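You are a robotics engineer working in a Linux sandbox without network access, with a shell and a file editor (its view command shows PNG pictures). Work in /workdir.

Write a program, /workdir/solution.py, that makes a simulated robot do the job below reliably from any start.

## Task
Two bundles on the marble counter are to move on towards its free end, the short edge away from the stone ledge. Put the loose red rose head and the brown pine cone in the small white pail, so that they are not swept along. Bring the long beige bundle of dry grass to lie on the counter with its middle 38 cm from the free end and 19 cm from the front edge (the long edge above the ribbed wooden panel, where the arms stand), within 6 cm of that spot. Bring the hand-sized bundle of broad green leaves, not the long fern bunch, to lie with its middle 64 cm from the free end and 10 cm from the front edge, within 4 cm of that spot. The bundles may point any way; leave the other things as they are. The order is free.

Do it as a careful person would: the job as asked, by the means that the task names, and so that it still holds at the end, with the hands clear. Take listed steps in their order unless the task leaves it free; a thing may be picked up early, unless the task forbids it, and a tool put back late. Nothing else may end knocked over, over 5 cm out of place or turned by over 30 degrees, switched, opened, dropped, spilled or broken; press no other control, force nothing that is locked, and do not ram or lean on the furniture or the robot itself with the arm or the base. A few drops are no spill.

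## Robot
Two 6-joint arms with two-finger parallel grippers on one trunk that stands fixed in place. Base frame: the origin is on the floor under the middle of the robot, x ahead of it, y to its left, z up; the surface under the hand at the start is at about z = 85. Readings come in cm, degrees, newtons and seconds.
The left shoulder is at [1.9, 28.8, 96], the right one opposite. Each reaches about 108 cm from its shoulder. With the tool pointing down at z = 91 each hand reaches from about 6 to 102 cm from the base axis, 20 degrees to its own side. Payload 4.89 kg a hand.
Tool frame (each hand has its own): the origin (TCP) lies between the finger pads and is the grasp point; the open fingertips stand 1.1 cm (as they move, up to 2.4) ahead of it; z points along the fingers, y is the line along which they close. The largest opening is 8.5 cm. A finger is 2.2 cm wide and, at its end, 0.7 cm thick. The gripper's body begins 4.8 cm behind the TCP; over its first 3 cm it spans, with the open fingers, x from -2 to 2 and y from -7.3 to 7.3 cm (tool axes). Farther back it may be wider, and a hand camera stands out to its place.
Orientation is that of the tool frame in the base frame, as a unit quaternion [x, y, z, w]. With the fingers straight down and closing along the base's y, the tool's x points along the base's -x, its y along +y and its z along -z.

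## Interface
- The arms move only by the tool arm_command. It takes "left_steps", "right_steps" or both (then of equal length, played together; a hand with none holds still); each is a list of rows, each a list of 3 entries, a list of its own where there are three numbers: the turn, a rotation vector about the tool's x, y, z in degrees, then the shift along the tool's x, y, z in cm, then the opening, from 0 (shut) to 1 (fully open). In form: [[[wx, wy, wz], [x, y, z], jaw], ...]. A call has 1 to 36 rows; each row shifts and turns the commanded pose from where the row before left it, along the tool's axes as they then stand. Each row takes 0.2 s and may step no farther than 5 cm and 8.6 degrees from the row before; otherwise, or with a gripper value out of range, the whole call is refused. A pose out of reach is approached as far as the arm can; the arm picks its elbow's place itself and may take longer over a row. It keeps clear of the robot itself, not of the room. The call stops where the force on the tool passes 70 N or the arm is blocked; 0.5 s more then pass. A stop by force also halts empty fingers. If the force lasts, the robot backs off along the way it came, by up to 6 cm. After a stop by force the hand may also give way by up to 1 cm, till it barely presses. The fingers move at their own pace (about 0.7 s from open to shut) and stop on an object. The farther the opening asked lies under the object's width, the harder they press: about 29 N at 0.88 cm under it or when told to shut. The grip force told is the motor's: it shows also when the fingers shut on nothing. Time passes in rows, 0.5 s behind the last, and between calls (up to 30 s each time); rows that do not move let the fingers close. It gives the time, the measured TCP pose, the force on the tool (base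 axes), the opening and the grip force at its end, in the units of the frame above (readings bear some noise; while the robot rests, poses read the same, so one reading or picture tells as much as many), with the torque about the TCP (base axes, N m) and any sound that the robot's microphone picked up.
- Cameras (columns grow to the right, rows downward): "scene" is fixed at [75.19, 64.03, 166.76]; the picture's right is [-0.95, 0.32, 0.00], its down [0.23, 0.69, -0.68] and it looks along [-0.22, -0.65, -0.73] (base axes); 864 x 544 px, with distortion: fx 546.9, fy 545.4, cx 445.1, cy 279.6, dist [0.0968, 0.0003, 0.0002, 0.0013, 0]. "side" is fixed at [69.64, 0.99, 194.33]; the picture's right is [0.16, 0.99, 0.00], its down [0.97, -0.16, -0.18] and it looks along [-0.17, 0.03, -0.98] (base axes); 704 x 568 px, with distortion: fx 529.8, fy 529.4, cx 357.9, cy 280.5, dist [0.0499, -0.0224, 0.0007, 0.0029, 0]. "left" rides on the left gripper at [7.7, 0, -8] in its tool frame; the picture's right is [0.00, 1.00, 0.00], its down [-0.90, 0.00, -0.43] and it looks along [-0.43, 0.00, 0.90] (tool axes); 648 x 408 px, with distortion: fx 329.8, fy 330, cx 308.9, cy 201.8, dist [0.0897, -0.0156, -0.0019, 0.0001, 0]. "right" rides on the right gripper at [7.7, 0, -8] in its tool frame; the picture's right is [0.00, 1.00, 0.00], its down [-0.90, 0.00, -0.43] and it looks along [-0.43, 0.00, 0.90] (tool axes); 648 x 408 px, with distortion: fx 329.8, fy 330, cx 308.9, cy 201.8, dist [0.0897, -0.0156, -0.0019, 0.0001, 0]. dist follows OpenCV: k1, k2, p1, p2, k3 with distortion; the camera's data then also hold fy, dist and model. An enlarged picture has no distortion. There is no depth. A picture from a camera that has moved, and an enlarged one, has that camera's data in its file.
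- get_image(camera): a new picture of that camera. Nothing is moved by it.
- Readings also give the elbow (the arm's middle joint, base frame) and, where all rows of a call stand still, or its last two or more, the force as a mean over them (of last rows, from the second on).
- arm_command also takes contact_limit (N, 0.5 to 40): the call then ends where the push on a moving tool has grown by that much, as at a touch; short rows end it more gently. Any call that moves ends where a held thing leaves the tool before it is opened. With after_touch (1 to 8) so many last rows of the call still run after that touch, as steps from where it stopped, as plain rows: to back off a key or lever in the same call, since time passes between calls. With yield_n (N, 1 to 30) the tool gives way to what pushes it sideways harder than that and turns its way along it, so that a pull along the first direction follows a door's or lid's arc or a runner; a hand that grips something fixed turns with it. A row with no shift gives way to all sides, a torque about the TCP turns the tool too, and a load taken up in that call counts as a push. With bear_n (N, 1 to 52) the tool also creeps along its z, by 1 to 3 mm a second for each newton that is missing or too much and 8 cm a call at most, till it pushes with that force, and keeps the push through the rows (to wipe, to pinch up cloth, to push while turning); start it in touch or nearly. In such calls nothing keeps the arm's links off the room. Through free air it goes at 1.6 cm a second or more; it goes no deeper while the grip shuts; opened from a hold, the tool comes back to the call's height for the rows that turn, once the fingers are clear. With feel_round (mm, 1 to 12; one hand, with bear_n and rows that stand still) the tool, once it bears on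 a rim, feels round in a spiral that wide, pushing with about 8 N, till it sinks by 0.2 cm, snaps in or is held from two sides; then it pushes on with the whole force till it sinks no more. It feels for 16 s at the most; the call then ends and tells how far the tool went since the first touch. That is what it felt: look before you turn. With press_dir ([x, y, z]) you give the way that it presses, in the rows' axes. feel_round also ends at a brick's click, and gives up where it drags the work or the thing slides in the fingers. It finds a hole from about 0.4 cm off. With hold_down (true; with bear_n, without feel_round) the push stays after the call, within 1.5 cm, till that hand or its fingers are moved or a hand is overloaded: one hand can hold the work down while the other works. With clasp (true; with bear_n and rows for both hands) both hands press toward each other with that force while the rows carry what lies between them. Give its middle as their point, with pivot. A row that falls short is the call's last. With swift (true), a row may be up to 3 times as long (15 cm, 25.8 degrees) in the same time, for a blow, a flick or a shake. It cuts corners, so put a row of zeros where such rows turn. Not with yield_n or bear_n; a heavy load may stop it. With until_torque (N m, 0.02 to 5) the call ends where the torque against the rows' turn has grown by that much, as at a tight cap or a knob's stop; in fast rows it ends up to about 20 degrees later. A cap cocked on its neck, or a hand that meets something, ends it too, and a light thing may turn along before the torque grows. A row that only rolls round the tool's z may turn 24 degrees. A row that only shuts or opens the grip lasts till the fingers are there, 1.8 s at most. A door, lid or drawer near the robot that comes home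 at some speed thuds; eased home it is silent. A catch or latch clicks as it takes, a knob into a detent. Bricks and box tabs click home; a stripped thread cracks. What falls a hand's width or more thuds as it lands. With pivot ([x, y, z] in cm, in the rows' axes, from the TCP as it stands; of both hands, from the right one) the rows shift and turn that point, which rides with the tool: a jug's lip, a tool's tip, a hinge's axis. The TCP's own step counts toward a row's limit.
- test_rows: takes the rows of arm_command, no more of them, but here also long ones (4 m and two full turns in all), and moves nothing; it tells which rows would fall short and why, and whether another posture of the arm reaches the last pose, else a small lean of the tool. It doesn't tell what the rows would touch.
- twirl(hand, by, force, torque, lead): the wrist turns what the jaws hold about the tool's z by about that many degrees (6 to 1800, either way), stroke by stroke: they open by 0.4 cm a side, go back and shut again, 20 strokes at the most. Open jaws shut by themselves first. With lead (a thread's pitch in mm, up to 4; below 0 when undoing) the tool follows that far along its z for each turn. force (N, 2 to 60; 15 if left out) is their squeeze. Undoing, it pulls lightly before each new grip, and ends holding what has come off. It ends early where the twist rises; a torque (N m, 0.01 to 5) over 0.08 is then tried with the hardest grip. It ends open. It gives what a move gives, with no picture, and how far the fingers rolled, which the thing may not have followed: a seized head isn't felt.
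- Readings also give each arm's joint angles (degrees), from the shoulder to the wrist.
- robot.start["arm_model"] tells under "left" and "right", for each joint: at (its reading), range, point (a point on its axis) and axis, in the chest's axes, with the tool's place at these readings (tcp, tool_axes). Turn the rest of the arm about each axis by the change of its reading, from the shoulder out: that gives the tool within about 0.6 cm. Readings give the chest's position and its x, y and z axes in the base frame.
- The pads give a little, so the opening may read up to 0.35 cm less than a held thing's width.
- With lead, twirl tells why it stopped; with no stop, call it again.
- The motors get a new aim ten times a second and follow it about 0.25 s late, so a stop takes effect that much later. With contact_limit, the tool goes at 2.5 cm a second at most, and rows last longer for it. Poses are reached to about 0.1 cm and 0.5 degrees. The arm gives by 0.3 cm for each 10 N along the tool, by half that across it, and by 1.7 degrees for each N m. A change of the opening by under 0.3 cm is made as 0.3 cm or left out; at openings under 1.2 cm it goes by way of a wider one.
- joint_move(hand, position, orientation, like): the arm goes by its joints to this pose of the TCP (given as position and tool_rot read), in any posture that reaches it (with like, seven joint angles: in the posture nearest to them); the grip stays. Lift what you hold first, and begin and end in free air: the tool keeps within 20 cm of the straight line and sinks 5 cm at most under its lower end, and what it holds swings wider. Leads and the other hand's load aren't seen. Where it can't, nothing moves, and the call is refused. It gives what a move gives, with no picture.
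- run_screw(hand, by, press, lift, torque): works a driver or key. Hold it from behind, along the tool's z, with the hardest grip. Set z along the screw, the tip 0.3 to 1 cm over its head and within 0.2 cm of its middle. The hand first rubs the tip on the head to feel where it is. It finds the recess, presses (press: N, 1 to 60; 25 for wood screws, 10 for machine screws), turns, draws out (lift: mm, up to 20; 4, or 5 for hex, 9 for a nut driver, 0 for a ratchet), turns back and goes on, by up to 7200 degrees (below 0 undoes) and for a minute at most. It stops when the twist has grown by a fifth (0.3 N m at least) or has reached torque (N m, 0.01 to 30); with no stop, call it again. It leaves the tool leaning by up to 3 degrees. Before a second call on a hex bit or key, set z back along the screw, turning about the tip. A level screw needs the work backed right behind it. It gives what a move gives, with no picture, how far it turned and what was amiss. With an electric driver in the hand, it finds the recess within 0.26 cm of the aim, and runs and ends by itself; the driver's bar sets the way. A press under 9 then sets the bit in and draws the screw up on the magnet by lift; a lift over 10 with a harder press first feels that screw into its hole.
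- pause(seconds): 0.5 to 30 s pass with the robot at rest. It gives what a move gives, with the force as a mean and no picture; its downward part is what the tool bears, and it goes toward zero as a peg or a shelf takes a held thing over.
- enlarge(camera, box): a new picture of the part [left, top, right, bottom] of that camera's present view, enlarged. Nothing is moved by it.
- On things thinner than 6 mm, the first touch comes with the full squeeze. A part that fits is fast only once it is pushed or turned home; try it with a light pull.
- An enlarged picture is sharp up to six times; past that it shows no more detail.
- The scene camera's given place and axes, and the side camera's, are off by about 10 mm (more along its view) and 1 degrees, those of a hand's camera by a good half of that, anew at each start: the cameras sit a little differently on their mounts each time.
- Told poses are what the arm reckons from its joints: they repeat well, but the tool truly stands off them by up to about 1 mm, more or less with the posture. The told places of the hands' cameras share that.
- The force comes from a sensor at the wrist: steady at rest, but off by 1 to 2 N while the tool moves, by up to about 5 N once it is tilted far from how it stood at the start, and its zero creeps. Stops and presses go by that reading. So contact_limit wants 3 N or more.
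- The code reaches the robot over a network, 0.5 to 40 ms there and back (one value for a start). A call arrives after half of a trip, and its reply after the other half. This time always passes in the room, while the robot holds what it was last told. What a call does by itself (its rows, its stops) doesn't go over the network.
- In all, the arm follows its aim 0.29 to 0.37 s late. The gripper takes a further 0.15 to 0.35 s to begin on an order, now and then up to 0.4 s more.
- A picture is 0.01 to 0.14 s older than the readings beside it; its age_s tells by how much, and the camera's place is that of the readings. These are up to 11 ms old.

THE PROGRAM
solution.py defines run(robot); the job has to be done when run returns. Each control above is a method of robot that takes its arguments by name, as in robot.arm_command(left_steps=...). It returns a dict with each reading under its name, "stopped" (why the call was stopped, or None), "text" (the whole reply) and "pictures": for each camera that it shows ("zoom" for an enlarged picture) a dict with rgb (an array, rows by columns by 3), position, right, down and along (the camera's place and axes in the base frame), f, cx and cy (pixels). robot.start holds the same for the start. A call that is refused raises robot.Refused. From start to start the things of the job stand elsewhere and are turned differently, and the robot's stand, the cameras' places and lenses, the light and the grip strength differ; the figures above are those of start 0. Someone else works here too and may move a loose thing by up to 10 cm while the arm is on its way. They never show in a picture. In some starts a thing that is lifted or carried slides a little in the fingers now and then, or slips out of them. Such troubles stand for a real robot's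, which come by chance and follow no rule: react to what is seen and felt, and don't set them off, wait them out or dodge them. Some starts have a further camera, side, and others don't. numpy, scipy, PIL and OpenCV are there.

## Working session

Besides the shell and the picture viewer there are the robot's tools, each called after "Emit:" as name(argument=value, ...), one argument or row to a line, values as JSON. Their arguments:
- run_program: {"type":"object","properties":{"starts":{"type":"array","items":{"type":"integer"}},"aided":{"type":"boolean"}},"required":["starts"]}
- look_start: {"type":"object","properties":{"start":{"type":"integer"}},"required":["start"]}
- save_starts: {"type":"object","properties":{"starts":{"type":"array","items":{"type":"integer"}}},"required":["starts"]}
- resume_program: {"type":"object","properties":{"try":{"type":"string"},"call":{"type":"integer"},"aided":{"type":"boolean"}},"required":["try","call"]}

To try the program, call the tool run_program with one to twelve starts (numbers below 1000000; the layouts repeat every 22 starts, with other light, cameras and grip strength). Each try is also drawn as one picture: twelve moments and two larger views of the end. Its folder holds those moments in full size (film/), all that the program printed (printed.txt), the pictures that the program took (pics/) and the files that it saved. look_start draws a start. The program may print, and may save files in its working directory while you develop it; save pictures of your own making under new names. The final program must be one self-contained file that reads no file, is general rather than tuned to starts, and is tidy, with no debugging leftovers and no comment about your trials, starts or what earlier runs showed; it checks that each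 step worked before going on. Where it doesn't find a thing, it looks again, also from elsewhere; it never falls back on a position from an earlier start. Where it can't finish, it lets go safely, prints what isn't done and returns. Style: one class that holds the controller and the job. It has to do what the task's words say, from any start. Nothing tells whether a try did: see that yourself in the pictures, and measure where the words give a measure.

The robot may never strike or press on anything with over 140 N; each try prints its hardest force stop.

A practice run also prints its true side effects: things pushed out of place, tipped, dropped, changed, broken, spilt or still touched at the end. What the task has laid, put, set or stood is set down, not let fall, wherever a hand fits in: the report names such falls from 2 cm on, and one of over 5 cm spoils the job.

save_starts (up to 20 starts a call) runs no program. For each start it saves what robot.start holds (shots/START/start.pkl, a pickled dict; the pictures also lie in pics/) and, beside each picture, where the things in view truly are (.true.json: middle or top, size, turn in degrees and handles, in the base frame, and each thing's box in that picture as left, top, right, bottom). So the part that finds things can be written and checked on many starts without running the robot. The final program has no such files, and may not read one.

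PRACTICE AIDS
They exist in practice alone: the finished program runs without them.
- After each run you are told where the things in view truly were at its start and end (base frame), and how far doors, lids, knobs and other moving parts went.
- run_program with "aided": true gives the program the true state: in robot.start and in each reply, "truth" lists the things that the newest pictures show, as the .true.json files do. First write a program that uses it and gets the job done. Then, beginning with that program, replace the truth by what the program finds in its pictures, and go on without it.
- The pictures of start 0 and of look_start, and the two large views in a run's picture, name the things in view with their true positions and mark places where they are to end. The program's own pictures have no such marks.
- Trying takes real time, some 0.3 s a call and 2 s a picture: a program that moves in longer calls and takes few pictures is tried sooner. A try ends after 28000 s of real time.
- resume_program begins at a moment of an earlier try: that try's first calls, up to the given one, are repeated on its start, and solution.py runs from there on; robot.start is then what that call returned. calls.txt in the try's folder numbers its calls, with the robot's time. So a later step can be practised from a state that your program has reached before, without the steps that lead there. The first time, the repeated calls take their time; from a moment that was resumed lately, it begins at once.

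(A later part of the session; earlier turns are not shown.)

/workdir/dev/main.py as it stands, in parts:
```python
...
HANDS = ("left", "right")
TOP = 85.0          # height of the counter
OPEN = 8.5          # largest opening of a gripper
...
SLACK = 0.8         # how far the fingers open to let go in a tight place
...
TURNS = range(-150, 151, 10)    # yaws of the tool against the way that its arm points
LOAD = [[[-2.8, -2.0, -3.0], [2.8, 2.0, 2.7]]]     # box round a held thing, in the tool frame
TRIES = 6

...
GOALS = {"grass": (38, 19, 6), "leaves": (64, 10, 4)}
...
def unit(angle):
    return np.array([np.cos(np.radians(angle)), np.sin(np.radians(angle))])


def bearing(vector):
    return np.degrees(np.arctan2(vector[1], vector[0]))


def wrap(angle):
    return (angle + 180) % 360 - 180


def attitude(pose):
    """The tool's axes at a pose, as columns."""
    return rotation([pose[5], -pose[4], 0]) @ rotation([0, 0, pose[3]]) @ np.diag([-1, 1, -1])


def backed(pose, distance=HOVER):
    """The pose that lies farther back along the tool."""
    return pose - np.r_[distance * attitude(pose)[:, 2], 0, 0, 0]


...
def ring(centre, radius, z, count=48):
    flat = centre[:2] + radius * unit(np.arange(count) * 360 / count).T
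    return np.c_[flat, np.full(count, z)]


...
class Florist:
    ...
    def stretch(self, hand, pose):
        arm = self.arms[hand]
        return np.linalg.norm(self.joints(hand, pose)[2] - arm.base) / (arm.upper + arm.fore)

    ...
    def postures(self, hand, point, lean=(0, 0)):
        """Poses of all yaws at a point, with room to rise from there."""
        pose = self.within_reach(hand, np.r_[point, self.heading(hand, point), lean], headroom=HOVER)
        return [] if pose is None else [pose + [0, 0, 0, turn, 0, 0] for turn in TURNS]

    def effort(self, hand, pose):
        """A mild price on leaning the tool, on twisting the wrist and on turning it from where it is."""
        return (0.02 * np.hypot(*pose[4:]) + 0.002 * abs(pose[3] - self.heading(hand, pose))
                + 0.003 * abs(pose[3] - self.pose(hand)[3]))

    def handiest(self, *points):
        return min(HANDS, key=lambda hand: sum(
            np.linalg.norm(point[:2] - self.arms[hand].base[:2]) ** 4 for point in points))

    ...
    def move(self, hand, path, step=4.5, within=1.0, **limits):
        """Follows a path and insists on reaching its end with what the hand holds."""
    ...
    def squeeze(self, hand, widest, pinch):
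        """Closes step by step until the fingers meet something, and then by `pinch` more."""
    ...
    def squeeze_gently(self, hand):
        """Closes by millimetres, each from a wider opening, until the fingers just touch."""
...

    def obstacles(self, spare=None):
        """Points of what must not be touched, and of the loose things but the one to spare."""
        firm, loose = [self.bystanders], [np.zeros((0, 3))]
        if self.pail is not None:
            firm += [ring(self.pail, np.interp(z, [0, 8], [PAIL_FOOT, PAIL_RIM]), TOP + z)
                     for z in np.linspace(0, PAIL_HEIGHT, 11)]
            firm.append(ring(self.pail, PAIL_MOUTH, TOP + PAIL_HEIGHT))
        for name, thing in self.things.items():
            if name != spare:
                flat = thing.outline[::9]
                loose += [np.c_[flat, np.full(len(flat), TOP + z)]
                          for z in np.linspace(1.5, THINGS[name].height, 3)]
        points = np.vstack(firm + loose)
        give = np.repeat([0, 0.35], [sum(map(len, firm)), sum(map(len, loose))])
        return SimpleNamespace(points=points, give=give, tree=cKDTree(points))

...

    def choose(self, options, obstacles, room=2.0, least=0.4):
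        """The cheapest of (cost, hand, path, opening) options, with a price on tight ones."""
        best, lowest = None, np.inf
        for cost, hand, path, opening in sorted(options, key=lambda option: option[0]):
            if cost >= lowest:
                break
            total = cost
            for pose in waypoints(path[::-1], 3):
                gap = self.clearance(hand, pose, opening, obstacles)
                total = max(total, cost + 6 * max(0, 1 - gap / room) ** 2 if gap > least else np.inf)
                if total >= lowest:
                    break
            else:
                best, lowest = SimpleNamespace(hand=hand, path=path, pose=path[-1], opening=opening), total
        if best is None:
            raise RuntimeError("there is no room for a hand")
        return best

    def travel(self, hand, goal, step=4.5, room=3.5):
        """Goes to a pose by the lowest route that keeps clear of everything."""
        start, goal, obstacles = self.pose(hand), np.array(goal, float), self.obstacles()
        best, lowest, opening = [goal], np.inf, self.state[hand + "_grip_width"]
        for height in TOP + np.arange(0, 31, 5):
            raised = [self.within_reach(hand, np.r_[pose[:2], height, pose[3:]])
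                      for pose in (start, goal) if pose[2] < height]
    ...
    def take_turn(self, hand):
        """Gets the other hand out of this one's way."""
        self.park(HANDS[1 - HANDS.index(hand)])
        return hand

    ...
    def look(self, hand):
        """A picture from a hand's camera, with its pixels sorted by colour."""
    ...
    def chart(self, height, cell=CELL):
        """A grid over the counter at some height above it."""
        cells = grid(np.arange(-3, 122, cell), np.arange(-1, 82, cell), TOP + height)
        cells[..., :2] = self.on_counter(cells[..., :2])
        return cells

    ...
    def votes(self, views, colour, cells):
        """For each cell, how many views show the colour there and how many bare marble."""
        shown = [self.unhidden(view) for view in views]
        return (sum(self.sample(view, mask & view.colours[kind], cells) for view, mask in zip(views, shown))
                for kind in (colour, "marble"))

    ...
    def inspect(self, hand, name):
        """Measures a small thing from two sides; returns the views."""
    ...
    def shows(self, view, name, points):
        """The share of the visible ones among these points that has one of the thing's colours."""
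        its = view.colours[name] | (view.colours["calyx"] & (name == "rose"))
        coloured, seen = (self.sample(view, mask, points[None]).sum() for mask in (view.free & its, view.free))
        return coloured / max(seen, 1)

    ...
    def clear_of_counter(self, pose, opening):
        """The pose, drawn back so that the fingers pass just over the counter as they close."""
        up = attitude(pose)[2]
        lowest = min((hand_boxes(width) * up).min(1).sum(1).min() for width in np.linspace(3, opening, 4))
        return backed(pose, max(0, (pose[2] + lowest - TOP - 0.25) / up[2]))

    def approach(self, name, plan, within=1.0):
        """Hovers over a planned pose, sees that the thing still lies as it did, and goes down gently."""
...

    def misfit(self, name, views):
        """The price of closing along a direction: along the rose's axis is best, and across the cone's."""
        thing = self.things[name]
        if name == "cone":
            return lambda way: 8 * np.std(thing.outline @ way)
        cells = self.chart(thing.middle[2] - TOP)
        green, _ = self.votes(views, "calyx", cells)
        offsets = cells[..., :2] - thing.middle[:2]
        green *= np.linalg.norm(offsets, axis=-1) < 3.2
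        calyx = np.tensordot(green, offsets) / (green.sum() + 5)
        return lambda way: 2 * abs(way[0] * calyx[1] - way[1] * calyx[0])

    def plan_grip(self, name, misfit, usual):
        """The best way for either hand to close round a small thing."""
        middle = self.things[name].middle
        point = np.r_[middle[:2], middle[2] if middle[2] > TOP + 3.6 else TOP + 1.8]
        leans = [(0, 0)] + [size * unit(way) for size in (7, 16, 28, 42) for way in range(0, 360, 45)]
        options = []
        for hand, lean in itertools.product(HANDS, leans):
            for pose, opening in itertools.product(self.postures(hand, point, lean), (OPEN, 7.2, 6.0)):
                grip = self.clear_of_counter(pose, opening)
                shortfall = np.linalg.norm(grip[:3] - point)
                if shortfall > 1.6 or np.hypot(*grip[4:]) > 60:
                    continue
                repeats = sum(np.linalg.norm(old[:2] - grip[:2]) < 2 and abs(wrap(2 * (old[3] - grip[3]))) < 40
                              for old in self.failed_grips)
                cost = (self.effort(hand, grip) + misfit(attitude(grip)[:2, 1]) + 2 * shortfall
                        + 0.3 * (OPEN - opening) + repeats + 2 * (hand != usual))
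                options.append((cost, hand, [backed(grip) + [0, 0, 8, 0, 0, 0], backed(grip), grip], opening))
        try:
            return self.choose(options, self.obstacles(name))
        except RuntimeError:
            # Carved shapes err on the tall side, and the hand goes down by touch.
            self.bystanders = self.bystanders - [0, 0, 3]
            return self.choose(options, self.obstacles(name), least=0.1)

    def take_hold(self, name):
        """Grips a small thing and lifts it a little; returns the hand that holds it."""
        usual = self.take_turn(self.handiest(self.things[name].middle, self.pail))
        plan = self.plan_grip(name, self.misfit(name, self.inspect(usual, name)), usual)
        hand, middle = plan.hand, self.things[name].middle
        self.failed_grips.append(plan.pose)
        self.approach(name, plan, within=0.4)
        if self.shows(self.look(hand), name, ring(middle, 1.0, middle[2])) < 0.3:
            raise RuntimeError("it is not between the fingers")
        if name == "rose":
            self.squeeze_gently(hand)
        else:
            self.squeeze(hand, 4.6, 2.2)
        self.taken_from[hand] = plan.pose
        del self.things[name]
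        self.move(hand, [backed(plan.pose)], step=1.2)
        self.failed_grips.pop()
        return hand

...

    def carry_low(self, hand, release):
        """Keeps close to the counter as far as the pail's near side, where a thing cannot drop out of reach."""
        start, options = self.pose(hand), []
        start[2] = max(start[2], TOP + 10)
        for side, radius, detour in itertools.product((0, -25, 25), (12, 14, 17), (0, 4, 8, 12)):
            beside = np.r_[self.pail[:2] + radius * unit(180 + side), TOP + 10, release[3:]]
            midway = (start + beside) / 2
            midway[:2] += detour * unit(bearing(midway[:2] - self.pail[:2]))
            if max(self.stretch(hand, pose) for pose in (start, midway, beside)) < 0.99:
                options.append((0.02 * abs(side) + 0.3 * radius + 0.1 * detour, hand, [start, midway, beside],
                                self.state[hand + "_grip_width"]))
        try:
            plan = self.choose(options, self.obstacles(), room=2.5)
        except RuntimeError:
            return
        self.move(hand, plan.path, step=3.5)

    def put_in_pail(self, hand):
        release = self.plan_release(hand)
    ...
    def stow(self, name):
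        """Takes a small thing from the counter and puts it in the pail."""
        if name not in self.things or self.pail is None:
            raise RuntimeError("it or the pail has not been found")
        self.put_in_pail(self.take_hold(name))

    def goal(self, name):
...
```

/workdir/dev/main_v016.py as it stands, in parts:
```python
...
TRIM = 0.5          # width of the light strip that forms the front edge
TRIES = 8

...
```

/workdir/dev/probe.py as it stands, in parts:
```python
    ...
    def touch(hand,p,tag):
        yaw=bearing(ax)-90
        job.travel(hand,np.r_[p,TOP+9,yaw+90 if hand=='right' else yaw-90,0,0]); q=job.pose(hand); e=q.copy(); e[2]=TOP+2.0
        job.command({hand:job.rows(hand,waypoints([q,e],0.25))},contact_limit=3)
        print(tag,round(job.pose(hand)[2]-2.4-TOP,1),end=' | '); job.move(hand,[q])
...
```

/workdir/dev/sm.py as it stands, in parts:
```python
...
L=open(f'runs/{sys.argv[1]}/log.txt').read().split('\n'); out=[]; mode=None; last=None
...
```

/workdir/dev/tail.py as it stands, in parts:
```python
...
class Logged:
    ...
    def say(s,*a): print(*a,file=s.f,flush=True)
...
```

```bash
cd /workdir && cat dev/tail.py dev/bench.py dev/sm.py dev/off.py dev/fmap.py dev/mv.py; ls runs | tail -30
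```

```text
import pickle, time, functools
class Logged:
    def __init__(s,r):
        s.r=r; s.start=r.start; s.Refused=r.Refused; s.f=open('log.txt','w'); s.views=[]; s.last=r.start; s.n=0; s.tag=[]; s.truth={}
    def say(s,*a): print(*a,file=s.f,flush=True)
    def upd(s,d):
        for t in d.get('truth') or []: s.truth[t['name']]=t
    def arm_command(s,**k):
        s.n+=1; d=s.r.arm_command(**k); s.last=d; s.upd(d)
        for h in HANDS:
            if h+'_steps' in k:
                p=np.round(s.job_pose(h,d),1).tolist()
                s.say(f"  #{s.n} t{d['clock']:.0f} {h[0]} n{len(k[h+'_steps'])} {p} ask{k[h+'_steps'][-1][2]*8.5:.2f} w{d[h+'_grip_width']} g{d[h+'_grip_force']} F{d[h+'_wrist_force']} J6 {d[h+'_joint angles'][-1]}",d['stopped'] or '')
        return d
    def job_pose(s,h,d):
        s.job.state=d; return s.job.pose(h)
    def get_image(s,camera):
        s.n+=1; d=s.r.get_image(camera=camera); s.upd(d)
        s.views.append(dict(tag='/'.join(s.tag[-2:]),n=s.n,cam=camera,pic=d['pictures'][camera],read={k:v for k,v in s.last.items() if k not in('pictures','text','truth','arm_model')},truth=dict(s.truth)))
        s.say(f"  #{s.n} view {len(s.views)-1} {camera}"); return d
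def run(robot):
    L=Logged(robot); job=Florist(L); L.job=job
    def trace(name):
        f=getattr(job,name)
        @functools.wraps(f)
        def g(*a,**k):
            L.tag.append(name); t=time.process_time()
            if name not in('shows','choose','find_pail'): L.say(name,*[x for x in a if isinstance(x,str)])
            try: r=f(*a,**k)
            except Exception as e: L.say(name,'RAISED',e); raise
            finally: L.tag.pop()
            if name in('shows','in_pail','plan_swing'): L.say(name,'->',r)
            if name=='choose': L.say(name,'->',r.hand,np.round(r.pose,1).tolist(),round(r.opening,1),'gap',round(job.clearance(r.hand,r.pose,r.opening,a[1]),1),'cpu',round(time.process_time()-t,1))
            if name=='find_pail': L.say(name,r,None if job.pail is None else np.round(job.pail,1).tolist())
            if name in('take_stock','inspect'): L.say(name,'->',{n:(np.round(t.middle,1).tolist(),round(bearing(t.axis)),round(len(t.outline)/16)) for n,t in job.things.items()},{n:np.round(job.goal(n),1).tolist() for n in GOALS} if name=='take_stock' else '')
            return r
        setattr(job,name,g)
    for n in 'find_counter take_stock inspect approach take_hold put_in_pail in_pail slide_grass push_leaves recover shows choose find_pail plan_swing'.split(): trace(n)
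    try: HOOK(job,L) if 'HOOK' in globals() else job.work()
    finally: pickle.dump(L.views,open('views.pkl','wb')); pickle.dump((job.mount,job.edges),open('cal.pkl','wb'))

TRIES=12
def HOOK(job,L):
    rng=np.random.default_rng(int(abs(L.start['left_position'][0])*1000+abs(L.start['left_position'][1])*37))
    left={'cone':3,'rose':3}; stow=job.stow; carry=job.carry_low; cur={}
    N={'cone':'pine cone','rose':'rose head'}
    def stow2(name):
        cur['n']=name
        if cur.pop('dropped',None):
            t=L.truth[N[name]]['centre']; print(f"   {name} lies at pail+{np.round(np.subtract(t,[*job.pail[:2],85]),1).tolist()}")
        return stow(name)
    stow2.__name__='stow'
    def carry2(hand,release):
        carry(hand,release); n=cur['n']
        if left[n]:
            left[n]-=1; p=job.pose(hand); p[2]=rng.uniform(97,106); job.move(hand,[p],step=3.5)
            job.taken_from.pop(hand); job.set_jaw(hand,job.state[hand+'_grip_width']+1.5); cur['dropped']=1
            raise RuntimeError(f'drop {p[2]-85:.0f}')
    job.stow=stow2; job.carry_low=carry2; job.move_bundles=lambda:None
    job.work()
import sys,re
# sm.py run from to: one line per event of the picks
L=open(f'runs/{sys.argv[1]}/log.txt').read().split('\n'); out=[]; mode=None; last=None
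for k,l in enumerate(L):
    if l.startswith('inspect ') and '->' not in l and 'RAISED' not in l:
        name=l.split()[-1]; vs=[x.split()[2] for x in L[k:k+14] if ' view ' in x][:2]; out.append(f'-- {name} views {vs}')
    elif l.startswith('inspect ->'): out[-1]+=' '+str(eval(l[11:]).get(name)); mode='grip'
    elif l.startswith('choose ->') and mode: out.append('   '+l[10:90]); 
    elif l.startswith('find_pail True'):
        p=eval(l[15:])
        if last is None or abs(p[0]-last[0])+abs(p[1]-last[1])>0.9: out.append(f'   PAIL {p}'); last=p
    elif l.startswith('put_in_pail ') and 'RAISED' not in l: out.append('   held '+' '.join(L[k-1].split()[:1]+L[k-1].split()[10:13])); mode=None
    elif l.startswith('shows'): out[-1]+=' s'+l[9:13]+'v'+L[k-1].split()[2]
    elif re.match('(take_hold|put_in_pail|push_leaves|slide_grass|recover) RAISED',l): out.append('   !! '+l[:70]); mode=None
print('\n'.join(out[int(sys.argv[2]):int(sys.argv[3])]))
import sys,pickle,glob,time; sys.path.insert(0,'dev')
from main import *
np.set_printoptions(precision=2,suppress=True,linewidth=200)
class Fake:
    Refused=ValueError
    def __init__(s,start): s.start=start
    def get_image(s,camera): return {'pictures':{camera:s.pic}}
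def load(f):
    V=pickle.load(open(f,'rb')); r=Fake(pickle.load(open('shots/0/start.pkl','rb'))); s=Florist(r)
    def look(w):
        s.state=w['read']; r.pic=w['pic']; return s.look(w['cam'])
    return V,s,look
NAMES={'cone':'pine cone','rose':'rose head','grass':'dry grass bundle','leaves':'bundle of washed leaves'}
if __name__=='__main__':
  ims=[]
  for f in sorted(glob.glob('runs/007_*/views.pkl')):
    V,s,look=load(f); t=time.time(); views=[look(w) for w in V[:8]]
    s.survey=lambda *a: views; s.look_at=lambda *a: views[0]; s.take_turn=lambda h:h
    s.find_counter(0); T=V[7]['truth']; top=T['marble counter']['top']
    print(f[5:16],'goal',s.goal('grass')-[top[0]+5,top[1]+13],'pail',s.pail[:2]-T['dye pail']['centre'][:2],*[f"{n} {th.middle[:2]-T[NAMES[n]]['centre'][:2]} {len(th.outline)/16:.0f} {th.length:.1f}" for n,th in s.things.items()],len(s.bystanders),round(time.time()-t,1),s.plan_swing())
    im=np.zeros((85*4,130*4,3),np.uint8); O=s.obstacles()
    for p in O.points[np.argsort(O.points[:,2])]:
        c=cv2.applyColorMap(np.uint8([[(p[2]-85)*11]]),cv2.COLORMAP_JET)[0,0].tolist(); x,y=int((p[1]+62)*4),int((p[0]-27)*4); cv2.rectangle(im,(x-2,y-2),(x+2,y+2),c,-1)
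    ims.append(im)
  cv2.imwrite('dev/t.png',np.vstack([np.hstack(ims[i:i+2]) for i in range(0,8,2)]))
import sys; sys.path.insert(0,'dev')
from off import *
from multiprocessing import Pool
import os
def setup(run):
    V,s,look=load(f'runs/{run}/views.pkl'); s.mount,s.edges=pickle.load(open(f'runs/{run}/cal.pkl','rb'))
    views=[look(w) for w in V[:10]]; s.find_pail(views); s.find_things(views,THINGS); s.find_bystanders(views); s.things.pop('cone'); return s
S={}
def one(a):
    run,x,y=a
    if run not in S: S[run]=setup(run)
    s=S[run]; s.things.pop('rose',None); O=s.obstacles()
    low=O.points[O.points[:,2]<TOP+2]
    if np.linalg.norm(low[:,:2]-[x,y],axis=1).min()<1.7 or np.linalg.norm(s.pail[:2]-[x,y])<7.3: return '#'
    s.things['rose']=SimpleNamespace(middle=np.array([x,y,86.7]),outline=np.zeros((9,2)))
    try: p=s.plan_grip('rose',lambda w:0,s.handiest(s.things['rose'].middle,s.pail))
    except RuntimeError: return '!'
    s.state=dict(s.state); s.state[p.hand+'_grip_width']=4.0
    try: s.plan_release(p.hand); return p.hand[0] if np.hypot(*p.pose[4:])<30 else p.hand[0].upper()
    except RuntimeError: return 'x'
if __name__=='__main__':
  print(os.cpu_count())
  for run in sys.argv[1:]:
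    s=setup(run); print(run,s.pail); t=time.time()
    xs=np.arange(-14,26,3)+s.pail[0]; ys=np.arange(-21,22,3)+s.pail[1]
    with Pool() as P: R=P.map(one,[(run,x,y) for x in xs for y in ys])
    for x,row in zip(xs,np.reshape(R,(len(xs),-1))): print(f'{x:6.1f}',' '.join(row))
    print(round(time.time()-t))
import sys,pickle; sys.path.insert(0,'dev')
from vw import sheet
# mv.py cols width run:idx ...
cols,W=int(sys.argv[1]),int(sys.argv[2]); ims=[];lab=[];C={}
for a in sys.argv[3:]:
    r,i=a.split(':')
    if r not in C: C[r]=pickle.load(open(f'runs/{r}/views.pkl','rb'))
    for k in i.split(','):
        v=C[r][int(k)]; ims.append(v['pic']['rgb']); lab.append(f"{r[4:]} {k} {v['cam']} {v['tag'][-14:]}")
sheet(ims,cols,'dev/t.png',W,lab)
015_start113
015_start114
015_start115
015_start116
015_start117
015_start118
015_start119
015_start120
016_start121
016_start122
016_start123
016_start124
016_start125
016_start126
016_start127
016_start128
016_start129
016_start130
016_start131
016_start132
017_start14
017_start15
017_start16
017_start20
018_start1
018_start11
018_start14
018_start20
018_start6
019_start0
```

View /workdir/start0/pics/000_side.png

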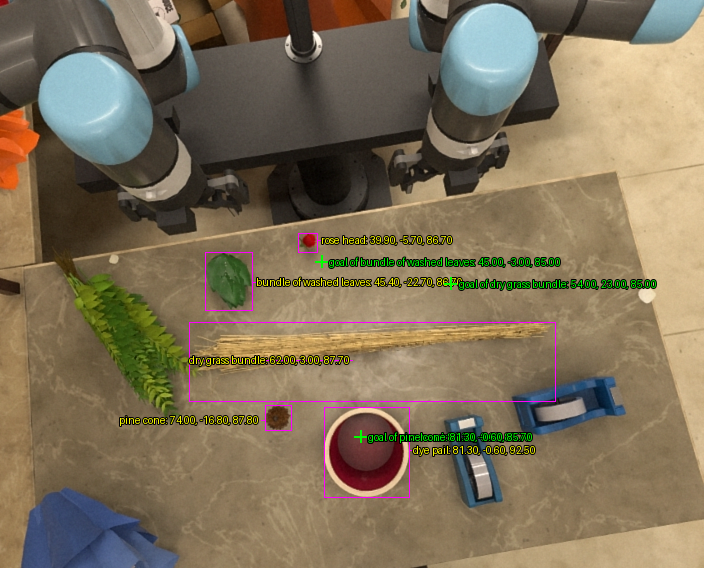

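```bash
cd /workdir && cp dev/main.py dev/main_v018.py && python - <<'EOF'
s=open('dev/main.py').read()
def rep(a,b,n=1):
    global s
    assert s.count(a)==n,(a,s.count(a))
    s=s.replace(a,b)
def between(a,b,new):
    global s
    i=s.index(a); j=s.index(b,i); s=s[:i]+new+s[j:]

rep('''LOAD = [''','''LEANS = [(0, 0), *itertools.product((7, 16, 28, 42), range(0, 360, 45))]     # how far, and which way
LOAD = [''')
rep("TRIES = 6","TRIES = 8")
rep('''    def obstacles(self, spare=None):
        """Points of what must not be touched, and of the loose things but the one to spare."""''',
'''    def obstacles(self, *spare):
        """Points of what must not be touched, and of the loose things but those to spare."""''')
rep("            if name != spare:","            if name not in spare:")
rep('''    def choose(self, options, obstacles, room=2.0, least=0.4):
        """The cheapest of (cost, hand, path, opening) options, with a price on tight ones."""''',
'''    def cheapest(self, options, obstacles, room=2.0, least=0.4):
        """The best of (cost, hand, path, opening) options, with a price on tight ones; None if none fits."""''')
rep('''        if best is None:
            raise RuntimeError("there is no room for a hand")
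        return best
''','''        return best

    def choose(self, options, obstacles, room=2.0):
        plan = self.cheapest(options, obstacles, room)
        if plan is None:
            raise RuntimeError("there is no room for a hand")
        return plan
''')
between("    def misfit(self","    def carry_low(self",'''    def misfit(self, name, views):
        """The price of closing along a direction: along the rose's axis is best, and across the cone's."""
        thing = self.things[name]
        if name == "cone":
            narrowest = np.std(thing.outline @ unit(bearing(thing.axis) + 90))
            return lambda way: 8 * (np.std(thing.outline @ way) - narrowest)
        cells = self.chart(thing.middle[2] - TOP)
        green, _ = self.votes(views, "calyx", cells)
        offsets = cells[..., :2] - thing.middle[:2]
        green *= np.linalg.norm(offsets, axis=-1) < 3.2
        calyx = np.tensordot(green, offsets) / (green.sum() + 5)
        return lambda way: 2 * abs(way[0] * calyx[1] - way[1] * calyx[0])

    def beneath(self, name):
        """The bundles that a small thing lies on."""
        return [bundle for bundle in GOALS if bundle in self.things
                and cKDTree(self.things[bundle].outline).query(self.things[name].middle[:2])[0] < 0.7]

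    def perched(self, name):
        return bool(self.beneath(name)) or self.things[name].middle[2] > TOP + 3.6

    def failures(self, name):
        """The poses at which grips on a thing have failed where it now lies."""
        return [pose for pose in self.failed_grips if np.linalg.norm(pose[:2] - self.things[name].middle[:2]) < 2.5]

    def level(self, name):
        """The height at which to take a small thing so that the fingertips pass over what it lies on."""
        if not self.perched(name):
            return TOP + 1.8
        return self.things[name].middle[2] + (1.3, 1.9, 0.7)[len(self.failures(name)) % 3]

    def low_poses(self, hands, point, opening):
        """The ways to bring a hand down to a point, as (cost, hand, pose)."""
        for hand, (size, way) in itertools.product(hands, LEANS):
            for pose in self.postures(hand, point, size * unit(way)):
                low = self.clear_of_counter(pose, opening)
                shortfall = np.linalg.norm(low[:3] - point)
                if shortfall < 1.6 and np.hypot(*low[4:]) < 60:
                    yield self.effort(hand, low) + 2 * shortfall, hand, low

    def grips(self, name, misfit, usual):
        """The options to close round a small thing, for the hands that can take it to the pail."""
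        point, failures = np.r_[self.things[name].middle[:2], self.level(name)], self.failures(name)
        hands = [hand for hand in HANDS if self.cheapest(self.releases(hand, 4.0), self.obstacles(), room=1.2)]
        for opening in (OPEN, 7.2, 6.0):
            for cost, hand, pose in self.low_poses(hands, point, opening):
                askew = misfit(attitude(pose)[:2, 1])
                if name == "cone" and askew > 1.5 and np.hypot(*pose[4:]) > 10:
                    continue
                repeats = sum(abs(wrap(2 * (old[3] - pose[3]))) < 40 for old in failures)
                yield (cost + askew + repeats + 0.3 * (OPEN - opening) + 2 * (hand != usual), hand,
                       [backed(pose) + [0, 0, 8, 0, 0, 0], backed(pose), pose], opening)

    def nudges(self, name, obstacles):
        """The options to push a small thing into the open. Their paths run backwards."""
        thing, level = self.things[name], self.level(name)
        for way in map(unit, range(0, 360, 30)):
            track = thing.middle + np.arange(2, 11, 2)[:, None] * np.r_[way, 0]
            gaps = obstacles.tree.query(track)[0]
            if gaps.min() < 1.5 or min(self.edges @ np.r_[track[-1][:2], -1]) < 6:
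                continue
            rear = thing.middle[:2] + (min((thing.outline - thing.middle[:2]) @ way) - 2.3) * way
            for cost, hand, pose in self.low_poses(HANDS, np.r_[rear, level], 1.5):
                end = pose + np.r_[10 * way, 0, 0, 0, 0]
                if pose[4:] @ way > -12 and self.stretch(hand, backed(end)) < 0.99:
                    yield (cost + 3 * way[0] - min(gaps[-1], 7), hand,
                           [backed(end), end, pose, backed(pose), pose], 1.5)

    def nudge(self, name, plan):
        self.approach(name, plan)
        self.move(plan.hand, plan.path[1::-1], step=0.5, contact_limit=4)

    def take_hold(self, name, plan):
        """Grips a small thing and lifts it a little."""
        hand, middle = plan.hand, self.things[name].middle
        self.failed_grips.append(plan.pose)
        self.approach(name, plan, within=0.4)
        if self.shows(self.look(hand), name, ring(middle, 1.0, middle[2])) < 0.3:
            raise RuntimeError("it is not between the fingers")
        if name == "rose":
            self.squeeze_gently(hand)
        else:
            self.squeeze(hand, 4.6, 2.2)
        if self.perched(name) and self.state[hand + "_grip_width"] > 4.3:
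            raise RuntimeError("the fingers met what it lies on")
        self.taken_from[hand] = plan.pose
        del self.things[name]
        self.move(hand, [backed(plan.pose)], step=1.2)
        self.failed_grips.pop()

    def releases(self, hand, width):
        """The options to open a little in the pail's mouth; the lower the better."""
        return [(self.effort(hand, pose) - 0.3 * depth, hand, [backed(pose), pose], width + SLACK)
                for depth in np.arange(-1, 5, 0.5) for pose in self.postures(hand, self.pail - [0, 0, depth])]

    def plan_release(self, hand):
        return self.choose(self.releases(hand, self.state[hand + "_grip_width"]), self.obstacles(), room=1.2).pose

''')
rep('''        try:
            plan = self.choose(options, self.obstacles(), room=2.5)
        except RuntimeError:
            return
        self.move(hand, plan.path, step=3.5)
''','''        plan = self.cheapest(options, self.obstacles(), room=2.5)
        if plan:
            self.move(hand, plan.path, step=3.5)
''')
rep('''        """Takes a small thing from the counter and puts it in the pail."""''',
'''        """Puts a small thing in the pail or, where it cannot be gripped, pushes it into the open."""''')
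rep('''        self.put_in_pail(self.take_hold(name))
''','''        usual = self.take_turn(self.handiest(self.things[name].middle, self.pail))
        misfit = self.misfit(name, self.inspect(usual, name))
        for least in (0.4, 0.1):
            obstacles = self.obstacles(name, *self.beneath(name))
            grip = self.cheapest(self.grips(name, misfit, usual), obstacles, least=least)
            if not grip or len(self.failures(name)) % 4 == 3:
                push = self.cheapest(self.nudges(name, obstacles), obstacles, least=least)
                if push:
                    return self.nudge(name, push)
            if grip:
                self.take_hold(name, grip)
                return self.put_in_pail(grip.hand)
            # Carved shapes err on the tall side, and the hand goes down by touch.
            self.bystanders = self.bystanders - [0, 0, 3]
        raise RuntimeError("there is no room for a hand")
''')
open('dev/main.py','w').write(s)

t=open('dev/tail.py').read()
t=t.replace("'choose'","'cheapest'").replace("if name=='cheapest': L.say(name,","if name=='cheapest' and r: L.say('choose',").replace("shows choose","shows cheapest nudge")
open('dev/tail.py','w').write(t)
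EOF
grep -n "cheapest\|choose" dev/tail.py; grep -n "def cheapest" -A22 dev/main.py; cat runs/018_start1/calls.txt | head -3; python dev/sm.py 018_start1 0 40; python dev/sm.py 018_start11 0 30
```

```text
30:            if name not in('shows','cheapest','find_pail'): L.say(name,*[x for x in a if isinstance(x,str)])
35:            if name=='cheapest' and r: L.say('choose','->',r.hand,np.round(r.pose,1).tolist(),round(r.opening,1),'gap',round(job.clearance(r.hand,r.pose,r.opening,a[1]),1),'cpu',round(time.process_time()-t,1))
40:    for n in 'find_counter take_stock inspect approach take_hold put_in_pail in_pail slide_grass push_leaves recover shows cheapest nudge find_pail plan_swing'.split(): trace(n)
323:    def cheapest(self, options, obstacles, room=2.0, least=0.4):
324-        """The best of (cost, hand, path, opening) options, with a price on tight ones; None if none fits."""
325-        best, lowest = None, np.inf
326-        for cost, hand, path, opening in sorted(options, key=lambda option: option[0]):
327-            if cost >= lowest:
328-                break
329-            total = cost
330-            for pose in waypoints(path[::-1], 3):
331-                gap = self.clearance(hand, pose, opening, obstacles)
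332-                total = max(total, cost + 6 * max(0, 1 - gap / room) ** 2 if gap > least else np.inf)
333-                if total >= lowest:
334-                    break
335-            else:
336-                best, lowest = SimpleNamespace(hand=hand, path=path, pose=path[-1], opening=opening), total
337-        return best
338-
339-    def choose(self, options, obstacles, room=2.0):
340-        plan = self.cheapest(options, obstacles, room)
341-        if plan is None:
342-            raise RuntimeError("there is no room for a hand")
343-        return plan
344-
345-    def travel(self, hand, goal, step=4.5, room=3.5):
1 1.3 s arm_command
2 1.3 s get_image
3 1.4 s get_image
   PAIL [93.8, -16.2, 100.0]
-- cone views ['10', '11'] ([86.0, 9.1, 86.4], 165, 32)
   right [85.6, 9.0, 88.3, -75.6, 16.1, 4.1] 8.5 gap 1.8 cpu 0.5 s0.0v12
   !! take_hold RAISED it has moved
-- cone views ['24', '25'] ([78.1, 7.6, 86.8], 135, 31)
   right [78.1, 7.6, 87.6, -54.3, 0.0, 0.0] 8.5 gap 1.9 cpu 0.0 s0.95v26 s0.93v27
   held #62 ask1.93 w4.13 g39.0
   !! put_in_pail RAISED drop 14
-- cone views ['39', '40'] ([78.6, -16.0, 86.5], 150, 34)
   right [78.7, -15.9, 87.9, -40.3, -4.9, -4.9] 8.5 gap 1.3 cpu 0.6 s0.96v41 s0.99v42
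   held #106 ask1.80 w4.0 g39.2
   !! put_in_pail RAISED drop 14
-- cone views ['54', '55'] ([86.4, -12.4, 86.4], 82, 30)
   left [85.4, -12.4, 87.9, -6.2, 42.0, 0.0] 8.5 gap 1.2 cpu 3.0 s0.99v56 s1.0v57
   held #148 ask3.77 w5.91 g40.4
   !! put_in_pail RAISED there is no room for a hand
-- cone views ['69', '70'] ([86.3, -12.8, 86.4], 82, 30)
   left [85.3, -12.8, 87.9, -6.4, 42.0, 0.0] 8.5 gap 1.3 cpu 2.9 s0.99v71 s1.0v72
   !! take_hold RAISED the fingers closed on nothing
   PAIL [96.0, -16.4, 100.0]
-- cone views ['84', '85'] ([89.9, -12.4, 86.4], 48, 28)
   left [89.3, -12.0, 88.1, -15.2, 25.6, -15.3] 8.5 gap 0.3 cpu 2.1 s0.99v86 s1.0v87
   !! take_hold RAISED it slipped in the fingers
-- cone views ['99', '100'] ([90.4, -11.6, 86.4], -136, 35)
   left [89.8, -11.1, 88.2, -54.7, 23.6, -17.9] 8.5 gap 0.5 cpu 3.0 s0.98v101 s1.0v102
   !! take_hold RAISED the fingers closed on nothing
   PAIL [97.3, -17.7, 100.0]
-- cone views ['114', '115'] ([92.9, -12.8, 86.4], -151, 28)
   left [92.1, -12.4, 88.0, -34.7, 34.5, -15.9] 8.5 gap 0.6 cpu 2.6 s0.90v116 s1.0v117
   held #311 ask2.77 w4.21 g39.9
   !! put_in_pail RAISED there is no room for a hand
   PAIL [98.5, -19.4, 100.0]
-- cone views ['129', '130'] ([93.9, -11.7, 86.6], 171, 34)
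   left [93.0, -11.3, 88.0, -33.9, 34.7, -15.4] 8.5 gap 1.0 cpu 2.4 s0.70v131 s0.78v132
   held #354 ask1.72 w3.92 g35.1
   !! put_in_pail RAISED there is no room for a hand
-- cone views ['144', '145'] ([94.3, -11.3, 86.5], 161, 33)
   left [93.4, -10.9, 88.0, -33.7, 36.6, -16.1] 8.5 gap 0.7 cpu 1.8 s0.77v146 s0.94v147
   held #398 ask1.69 w3.89 g38.1
   !! put_in_pail RAISED there is no room for a hand
   PAIL [87.5, -25.8, 100.0]
-- cone views ['10', '11'] ([81.9, -7.5, 86.4], 120, 32)
   right [81.8, -7.4, 87.7, -44.8, 4.9, -4.9] 8.5 gap 1.8 cpu 0.1 s0.96v12 s1.0v13
   held #33 ask1.84 w4.04 g31.2
   !! put_in_pail RAISED drop 13
-- cone views ['25', '26'] ([66.2, -15.3, 88.4], 95, 32)
   right [66.2, -15.0, 87.8, -87.8, -0.0, -16.0] 8.5 gap 1.7 cpu 0.2 s0.86v27 s1.0v28
   !! take_hold RAISED it slipped in the fingers
-- cone views ['40', '41'] ([66.2, -13.3, 87.5], 99, 33)
   right [66.2, -13.2, 87.7, -86.1, -0.0, -7.0] 8.5 gap 1.3 cpu 0.8 s0.89v42 s0.91v43
   held #115 ask3.04 w5.0 g28.3
   !! put_in_pail RAISED drop 14
-- cone views ['55', '56'] ([76.9, -25.9, 86.6], 84, 36)
   left [76.4, -25.5, 88.2, -5.9, 21.1, -12.1] 8.5 gap 0.8 cpu 4.0 s0.96v57 s0.96v58
   !! take_hold RAISED it slipped in the fingers
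-- cone views ['70', '71'] ([77.9, -27.0, 86.7], 90, 36)
   left [77.3, -26.6, 88.2, -16.1, 22.6, -16.5] 8.5 gap 0.8 cpu 3.3 s0.97v72 s0.83v73
   !! take_hold RAISED the fingers closed on nothing
-- cone views ['85', '86'] ([80.6, -28.8, 86.4], 121, 37)
   !! take_hold RAISED there is no room for a hand
   PAIL [88.0, -25.3, 100.0]
-- cone views ['98', '99'] ([80.9, -28.8, 86.4], 121, 37)
   !! take_hold RAISED there is no room for a hand
-- cone views ['111', '112'] ([80.7, -28.8, 86.4], 118, 37)
   !! take_hold RAISED there is no room for a hand
-- cone views ['124', '125'] ([80.7, -28.8, 86.4], 113, 36)
   !! take_hold RAISED there is no room for a hand
-- cone views ['137', '138'] ([80.8, -28.8, 86.4], 117, 37)
   !! take_hold RAISED there is no room for a hand
-- cone views ['150', '151'] ([80.8, -28.8, 86.4], 119, 38)
```

```bash
cd /workdir && sed -i 's/if not grip or len(self.failures(name)) % 4 == 3:/if not grip or len(self.failures(name)) >= 3:/' dev/main.py && grep -n "RAISED drop" -A14 runs/018_start1/log.txt | cut -c1-120 | sed -n 15,50p;  grep -n "RAISED drop" -A10 runs/018_start11/log.txt | cut -c1-120; cat dev/main.py dev/tail.py > solution.py
```

```text
124-  #73 t114 l n5 [38.0, 25.0, 128.0, -0.1, 0.2, -0.1] ask8.50 w8.53 g0.1 F[0.0, 0.6, 0.6] J6 6.1 
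--
180:put_in_pail RAISED drop 14
181-recover
182-  #110 t163 r n1 [79.8, -16.1, 99.2, 8.2, 17.6, 2.3] ask6.31 w6.32 g0.1 F[0.9, 0.7, -0.4] J6 1.3 
183-  #111 t164 r n4 [77.7, -16.5, 105.8, 8.2, 17.6, 2.3] ask6.31 w6.32 g0.0 F[1.6, 0.9, -0.4] J6 1.3 
184-  #112 t167 r n10 [40.0, -35.0, 119.9, 0.3, 0.5, 0.1] ask6.31 w6.32 g0.1 F[0.3, 0.2, 0.4] J6 -11.6 
185-  #113 t168 r n1 [40.0, -35.0, 119.9, 0.5, 0.3, 0.1] ask8.50 w8.53 g0.1 F[0.2, 0.4, 0.3] J6 -11.6 
186-in_pail cone
187-choose -> right [91.3, -20.1, 111.6, -132.0, 15.8, 2.2] 8.5 gap 6.9 cpu 0.0
188-  #114 t172 r n18 [91.4, -20.5, 111.4, -132.5, 15.4, 2.1] ask8.50 w8.53 g0.0 F[0.8, 0.5, -0.6] J6 137.7 
189-  #115 view 43 right
190-find_pail True [93.8, -16.2, 100.0]
191-in_pail -> False
192-take_stock
193-  #116 t177 r n18 [39.9, -35.1, 119.8, 0.1, 0.3, 0.0] ask8.50 w8.53 g0.0 F[0.6, 0.3, 0.5] J6 -11.4 
194-  #117 t179 l n5 [38.0, 25.0, 128.0, -0.1, 0.1, -0.1] ask8.50 w8.53 g0.0 F[-0.1, 0.1, 0.5] J6 6.0 
--
877:put_in_pail RAISED drop 14
878-recover
879-  #563 t908 r n1 [85.8, -13.7, 98.6, 5.5, 26.2, 2.2] ask5.88 w5.89 g0.0 F[1.6, 0.1, -0.8] J6 5.0 
880-  #564 t910 r n4 [82.8, -14.1, 104.8, 5.5, 26.0, 2.2] ask5.88 w5.89 g0.0 F[1.5, 0.8, -1.2] J6 5.2 
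881-  #565 t913 r n12 [40.0, -35.0, 120.0, 0.0, 0.3, 0.5] ask5.88 w5.89 g0.0 F[0.9, -0.1, -0.2] J6 -11.5 
882-  #566 t914 r n1 [40.0, -35.0, 120.0, -0.0, 0.0, -0.1] ask8.50 w8.53 g0.2 F[1.9, 0.2, 0.3] J6 -11.0 
883-in_pail rose
884-choose -> right [93.3, -21.2, 110.9, -144.5, 17.9, 1.7] 8.5 gap 5.9 cpu 0.0
885-  #567 t919 r n20 [93.2, -21.2, 110.9, -144.6, 17.6, 2.0] ask8.50 w8.53 g0.1 F[1.0, 0.5, 0.0] J6 149.3 
886-  #568 view 193 right
887-find_pail True [98.5, -19.4, 100.0]
888-in_pail -> False
889-take_stock
890-  #569 t924 r n20 [40.1, -35.0, 119.7, 0.2, 0.5, -0.1] ask8.50 w8.53 g0.0 F[1.1, 0.0, 0.5] J6 -11.2 
891-  #570 t926 l n5 [38.0, 25.0, 128.0, 0.3, 0.3, 0.5] ask8.50 w8.53 g0.0 F[0.2, 0.7, -0.1] J6 6.8 
--
979:put_in_pail RAISED drop 15
980-recover
58:put_in_pail RAISED drop 13
59-recover
60-  #37 t46 r n1 [73.4, -25.7, 98.3, -38.2, 0.3, 0.0] ask6.40 w6.4 g0.1 F[0.3, -0.1, -0.3] J6 40.6 
61-  #38 t48 r n4 [73.3, -25.7, 105.4, -38.2, 0.3, 0.0] ask6.40 w6.4 g0.0 F[0.4, -0.1, -0.4] J6 40.6 
62-  #39 t51 r n11 [40.0, -34.9, 120.0, 0.1, 0.1, 0.1] ask6.40 w6.4 g0.0 F[0.0, 0.2, 0.2] J6 -11.0 
63-  #40 t52 r n1 [40.0, -34.9, 120.0, -0.0, -0.1, -0.1] ask8.50 w8.53 g0.0 F[0.2, 0.1, 0.1] J6 -10.9 
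64-in_pail cone
65-choose -> right [85.3, -24.3, 111.9, 132.0, 4.0, 0.1] 8.5 gap 9.8 cpu 0.0
66-  #41 t56 r n18 [85.2, -24.3, 111.8, 131.8, 3.7, -0.0] ask8.50 w8.53 g0.2 F[-0.1, -0.5, 0.4] J6 -128.8 
67-  #42 view 14 right
68-find_pail True [87.7, -25.8, 100.0]
--
189:put_in_pail RAISED drop 14
190-recover
191-  #119 t162 r n1 [70.5, -25.7, 99.2, -77.8, 0.3, -0.1] ask7.36 w7.36 g0.0 F[-0.1, 0.0, -0.4] J6 80.3 
192-  #120 t164 r n4 [70.4, -25.7, 106.2, -77.8, 0.3, -0.1] ask7.36 w7.36 g0.0 F[0.1, 0.3, -0.7] J6 80.4 
193-  #121 t167 r n12 [40.0, -34.9, 120.1, -0.3, -0.0, -0.3] ask7.36 w7.36 g0.2 F[0.3, 0.1, 0.0] J6 -10.3 
194-  #122 t169 r n1 [40.1, -34.8, 120.1, -0.3, -0.0, -0.3] ask8.50 w8.53 g0.0 F[0.6, 0.2, 0.1] J6 -10.2 
195-in_pail cone
196-choose -> right [88.0, -28.6, 112.2, -108.0, 8.0, 0.3] 8.5 gap 9.8 cpu 0.0
197-  #123 t173 r n15 [87.9, -28.6, 112.1, -107.8, 7.7, 0.5] ask8.50 w8.53 g0.0 F[-0.2, -0.3, 0.0] J6 107.7 
198-  #124 view 44 right
199-find_pail True [87.7, -25.5, 100.0]
--
744:put_in_pail RAISED drop 14
745-recover
746-  #455 t698 r n1 [76.7, -30.7, 99.5, 41.9, 0.1, -0.1] ask5.88 w5.88 g0.0 F[0.4, -0.4, -0.5] J6 -43.7 
747-  #456 t700 r n4 [76.7, -30.7, 106.4, 41.9, 0.1, -0.1] ask5.88 w5.88 g0.1 F[0.5, -0.4, -0.8] J6 -43.7 
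748-  #457 t702 r n9 [40.0, -34.9, 120.1, -0.2, -0.1, 0.0] ask5.88 w5.88 g0.1 F[0.9, -0.4, -0.1] J6 -10.6 
749-  #458 t703 r n1 [40.0, -34.9, 120.1, -0.2, -0.1, 0.0] ask8.50 w8.53 g0.1 F[0.6, -0.5, -0.1] J6 -10.6 
750-in_pail rose
751-choose -> right [85.9, -27.3, 111.9, -117.8, 4.0, 0.2] 8.5 gap 9.7 cpu 0.0
752-  #459 t707 r n16 [85.9, -27.2, 111.9, -117.7, 3.9, 0.2] ask8.50 w8.53 g0.0 F[0.1, -0.5, -0.4] J6 118.6 
753-  #460 view 180 right
754-find_pail True [88.0, -25.3, 100.0]
--
812:put_in_pail RAISED drop 19
813-recover
814-  #496 t764 r n9 [40.0, -34.9, 119.8, -0.3, 0.6, 0.2] ask5.82 w5.84 g0.0 F[1.1, 0.1, -0.5] J6 -10.9 
815-  #497 t765 r n1 [40.0, -34.9, 119.8, -0.3, 0.1, -0.1] ask8.50 w8.53 g0.1 F[0.5, 0.0, -0.4] J6 -10.6 
816-in_pail rose
817-choose -> right [86.9, -22.1, 112.0, 132.2, 8.0, 0.3] 8.5 gap 11.7 cpu 0.0
818-  #498 t769 r n18 [86.8, -21.9, 112.1, 132.4, 7.8, 0.6] ask8.50 w8.53 g0.0 F[0.2, -1.0, -0.3] J6 -127.7 
819-  #499 view 195 right
820-find_pail True [88.0, -25.5, 100.0]
821-in_pail -> False
822-take_stock
--
878:put_in_pail RAISED drop 14
879-recover
880-  #535 t825 r n1 [73.6, -25.5, 98.8, 42.2, 2.2, 0.2] ask6.64 w6.64 g0.1 F[0.5, 0.0, -0.8] J6 -39.8 
881-  #536 t826 r n4 [73.4, -25.6, 105.7, 42.2, 2.2, 0.2] ask6.64 w6.64 g0.0 F[0.5, -0.1, -1.1] J6 -39.8 
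882-  #537 t829 r n9 [40.0, -35.1, 120.1, -0.0, 0.0, -0.5] ask6.64 w6.64 g0.0 F[0.9, -0.3, -0.4] J6 -10.9 
883-  #538 t830 r n1 [40.0, -35.1, 120.1, -0.0, 0.0, -0.5] ask8.50 w8.53 g0.1 F[0.8, -0.3, -0.2] J6 -10.9 
884-in_pail rose
885-choose -> right [88.3, -28.4, 112.2, -107.8, 8.0, 0.3] 8.5 gap 10.3 cpu 0.0
886-  #539 t834 r n15 [88.2, -28.2, 112.2, -107.9, 8.0, 0.5] ask8.50 w8.53 g0.1 F[0.3, -0.5, -0.5] J6 108.1 
887-  #540 view 210 right
888-find_pail True [88.0, -25.3, 100.0]
```

Emit:
resume_program(
  try="runs/018_start1",
  call=113,
  aided=true,
)

```text
start 1: the program ran to its end; ended at 676 s after 357 calls; force stops 0; side effects: none; picture: runs/020_start1/film.png
truly, at the start (base frame, cm): rose head middle [37.0, -1.4, 86.7], turned 4.0 degrees; dye pail middle [93.5, -16.1, 92.5], turned 168.0 degrees; pine cone middle [85.8, 9.1, 87.8], turned 121.0 degrees; dry grass bundle middle [62.0, 3.0, 87.7], turned 0.0 degrees; marble counter top [49.0, 10.0, 85.0], turned -90.0 degrees; bundle of washed leaves middle [45.4, -22.7, 86.7], turned 0.0 degrees; fern bunch middle [52.0, -43.2, 89.4], turned -90.0 degrees
truly, at the end (base frame, cm): rose head middle [93.2, -13.0, 87.0], turned 75.0 degrees; dye pail middle [93.8, -16.0, 92.5], turned 168.0 degrees; pine cone middle [92.5, -18.2, 86.8], turned 126.0 degrees; dry grass bundle middle [53.3, 22.2, 87.7], turned 16.0 degrees; marble counter top [49.0, 10.0, 85.0], turned -90.0 degrees; bundle of washed leaves middle [53.4, -17.8, 86.7], turned 16.0 degrees; fern bunch middle [52.0, -43.2, 89.4], turned -90.0 degrees; rose petal middle [36.6, -46.3, 85.1], turned 110.0 degrees; rose petal middle [62.2, 60.3, 85.2], turned -100.0 degrees
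truly, parts that move: blue tape dispenser roll turns from 0 (shut) to 360 (open) degrees: -0 at the start, -0 to -0 on the way, -0 at the end; blue small tape dispenser roll turns from 0 (shut) to 360 (open) degrees: -0 at the start, -0 to -0 on the way, -0 at the end
push_leaves: there is no room for a hand
push_leaves: there is no room for a hand
push_leaves: there is no room for a hand
push_leaves: there is no room for a hand
push_leaves: there is no room for a hand
push_leaves: there is no room for a hand
push_leaves: there is no room for a hand
Not done: the bundle of leaves is not at its place.
```

Emit:
resume_program(
  try="runs/018_start11",
  call=40,
  aided=true,
)

```text
start 11: the program ran to its end; ended at 416 s after 320 calls; force stops 0; side effects: none; picture: runs/021_start11/film.png
truly, at the start (base frame, cm): rose head middle [54.6, -15.2, 86.7], turned 158.0 degrees; dye pail middle [87.7, -25.7, 92.5], turned 90.0 degrees; pine cone middle [82.1, -7.5, 87.8], turned 144.0 degrees; dry grass bundle middle [67.0, -2.0, 87.7], turned 0.0 degrees; marble counter top [54.0, 5.0, 85.0], turned -90.0 degrees; bundle of washed leaves middle [50.4, -27.7, 86.7], turned 0.0 degrees; fern bunch middle [57.0, -48.2, 89.4], turned -90.0 degrees
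truly, at the end (base frame, cm): rose head middle [85.3, -25.0, 87.1], turned 175.0 degrees; dye pail middle [87.7, -25.7, 92.5], turned 90.0 degrees; pine cone middle [89.5, -26.7, 86.8], turned -22.0 degrees; dry grass bundle middle [58.3, 17.3, 87.7], turned 15.0 degrees; marble counter top [54.0, 5.0, 85.0], turned -90.0 degrees; bundle of washed leaves middle [50.4, -27.7, 86.7], turned 0.0 degrees; rose petal middle [41.6, -51.3, 85.1], turned 110.0 degrees; fern bunch middle [57.0, -48.2, 89.4], turned -90.0 degrees
truly, parts that move: blue tape dispenser roll turns from 0 (shut) to 360 (open) degrees: -0 at the start, -0 to -0 on the way, -0 at the end; blue small tape dispenser roll turns from 0 (shut) to 360 (open) degrees: -0 at the start, -0 to -0 on the way, -0 at the end
push_leaves: there is no room for a hand
push_leaves: there is no room for a hand
push_leaves: there is no room for a hand
push_leaves: there is no room for a hand
push_leaves: there is no room for a hand
push_leaves: there is no room for a hand
push_leaves: there is no room for a hand
push_leaves: there is no room for a hand
Not done: the bundle of leaves is not at its place.
```

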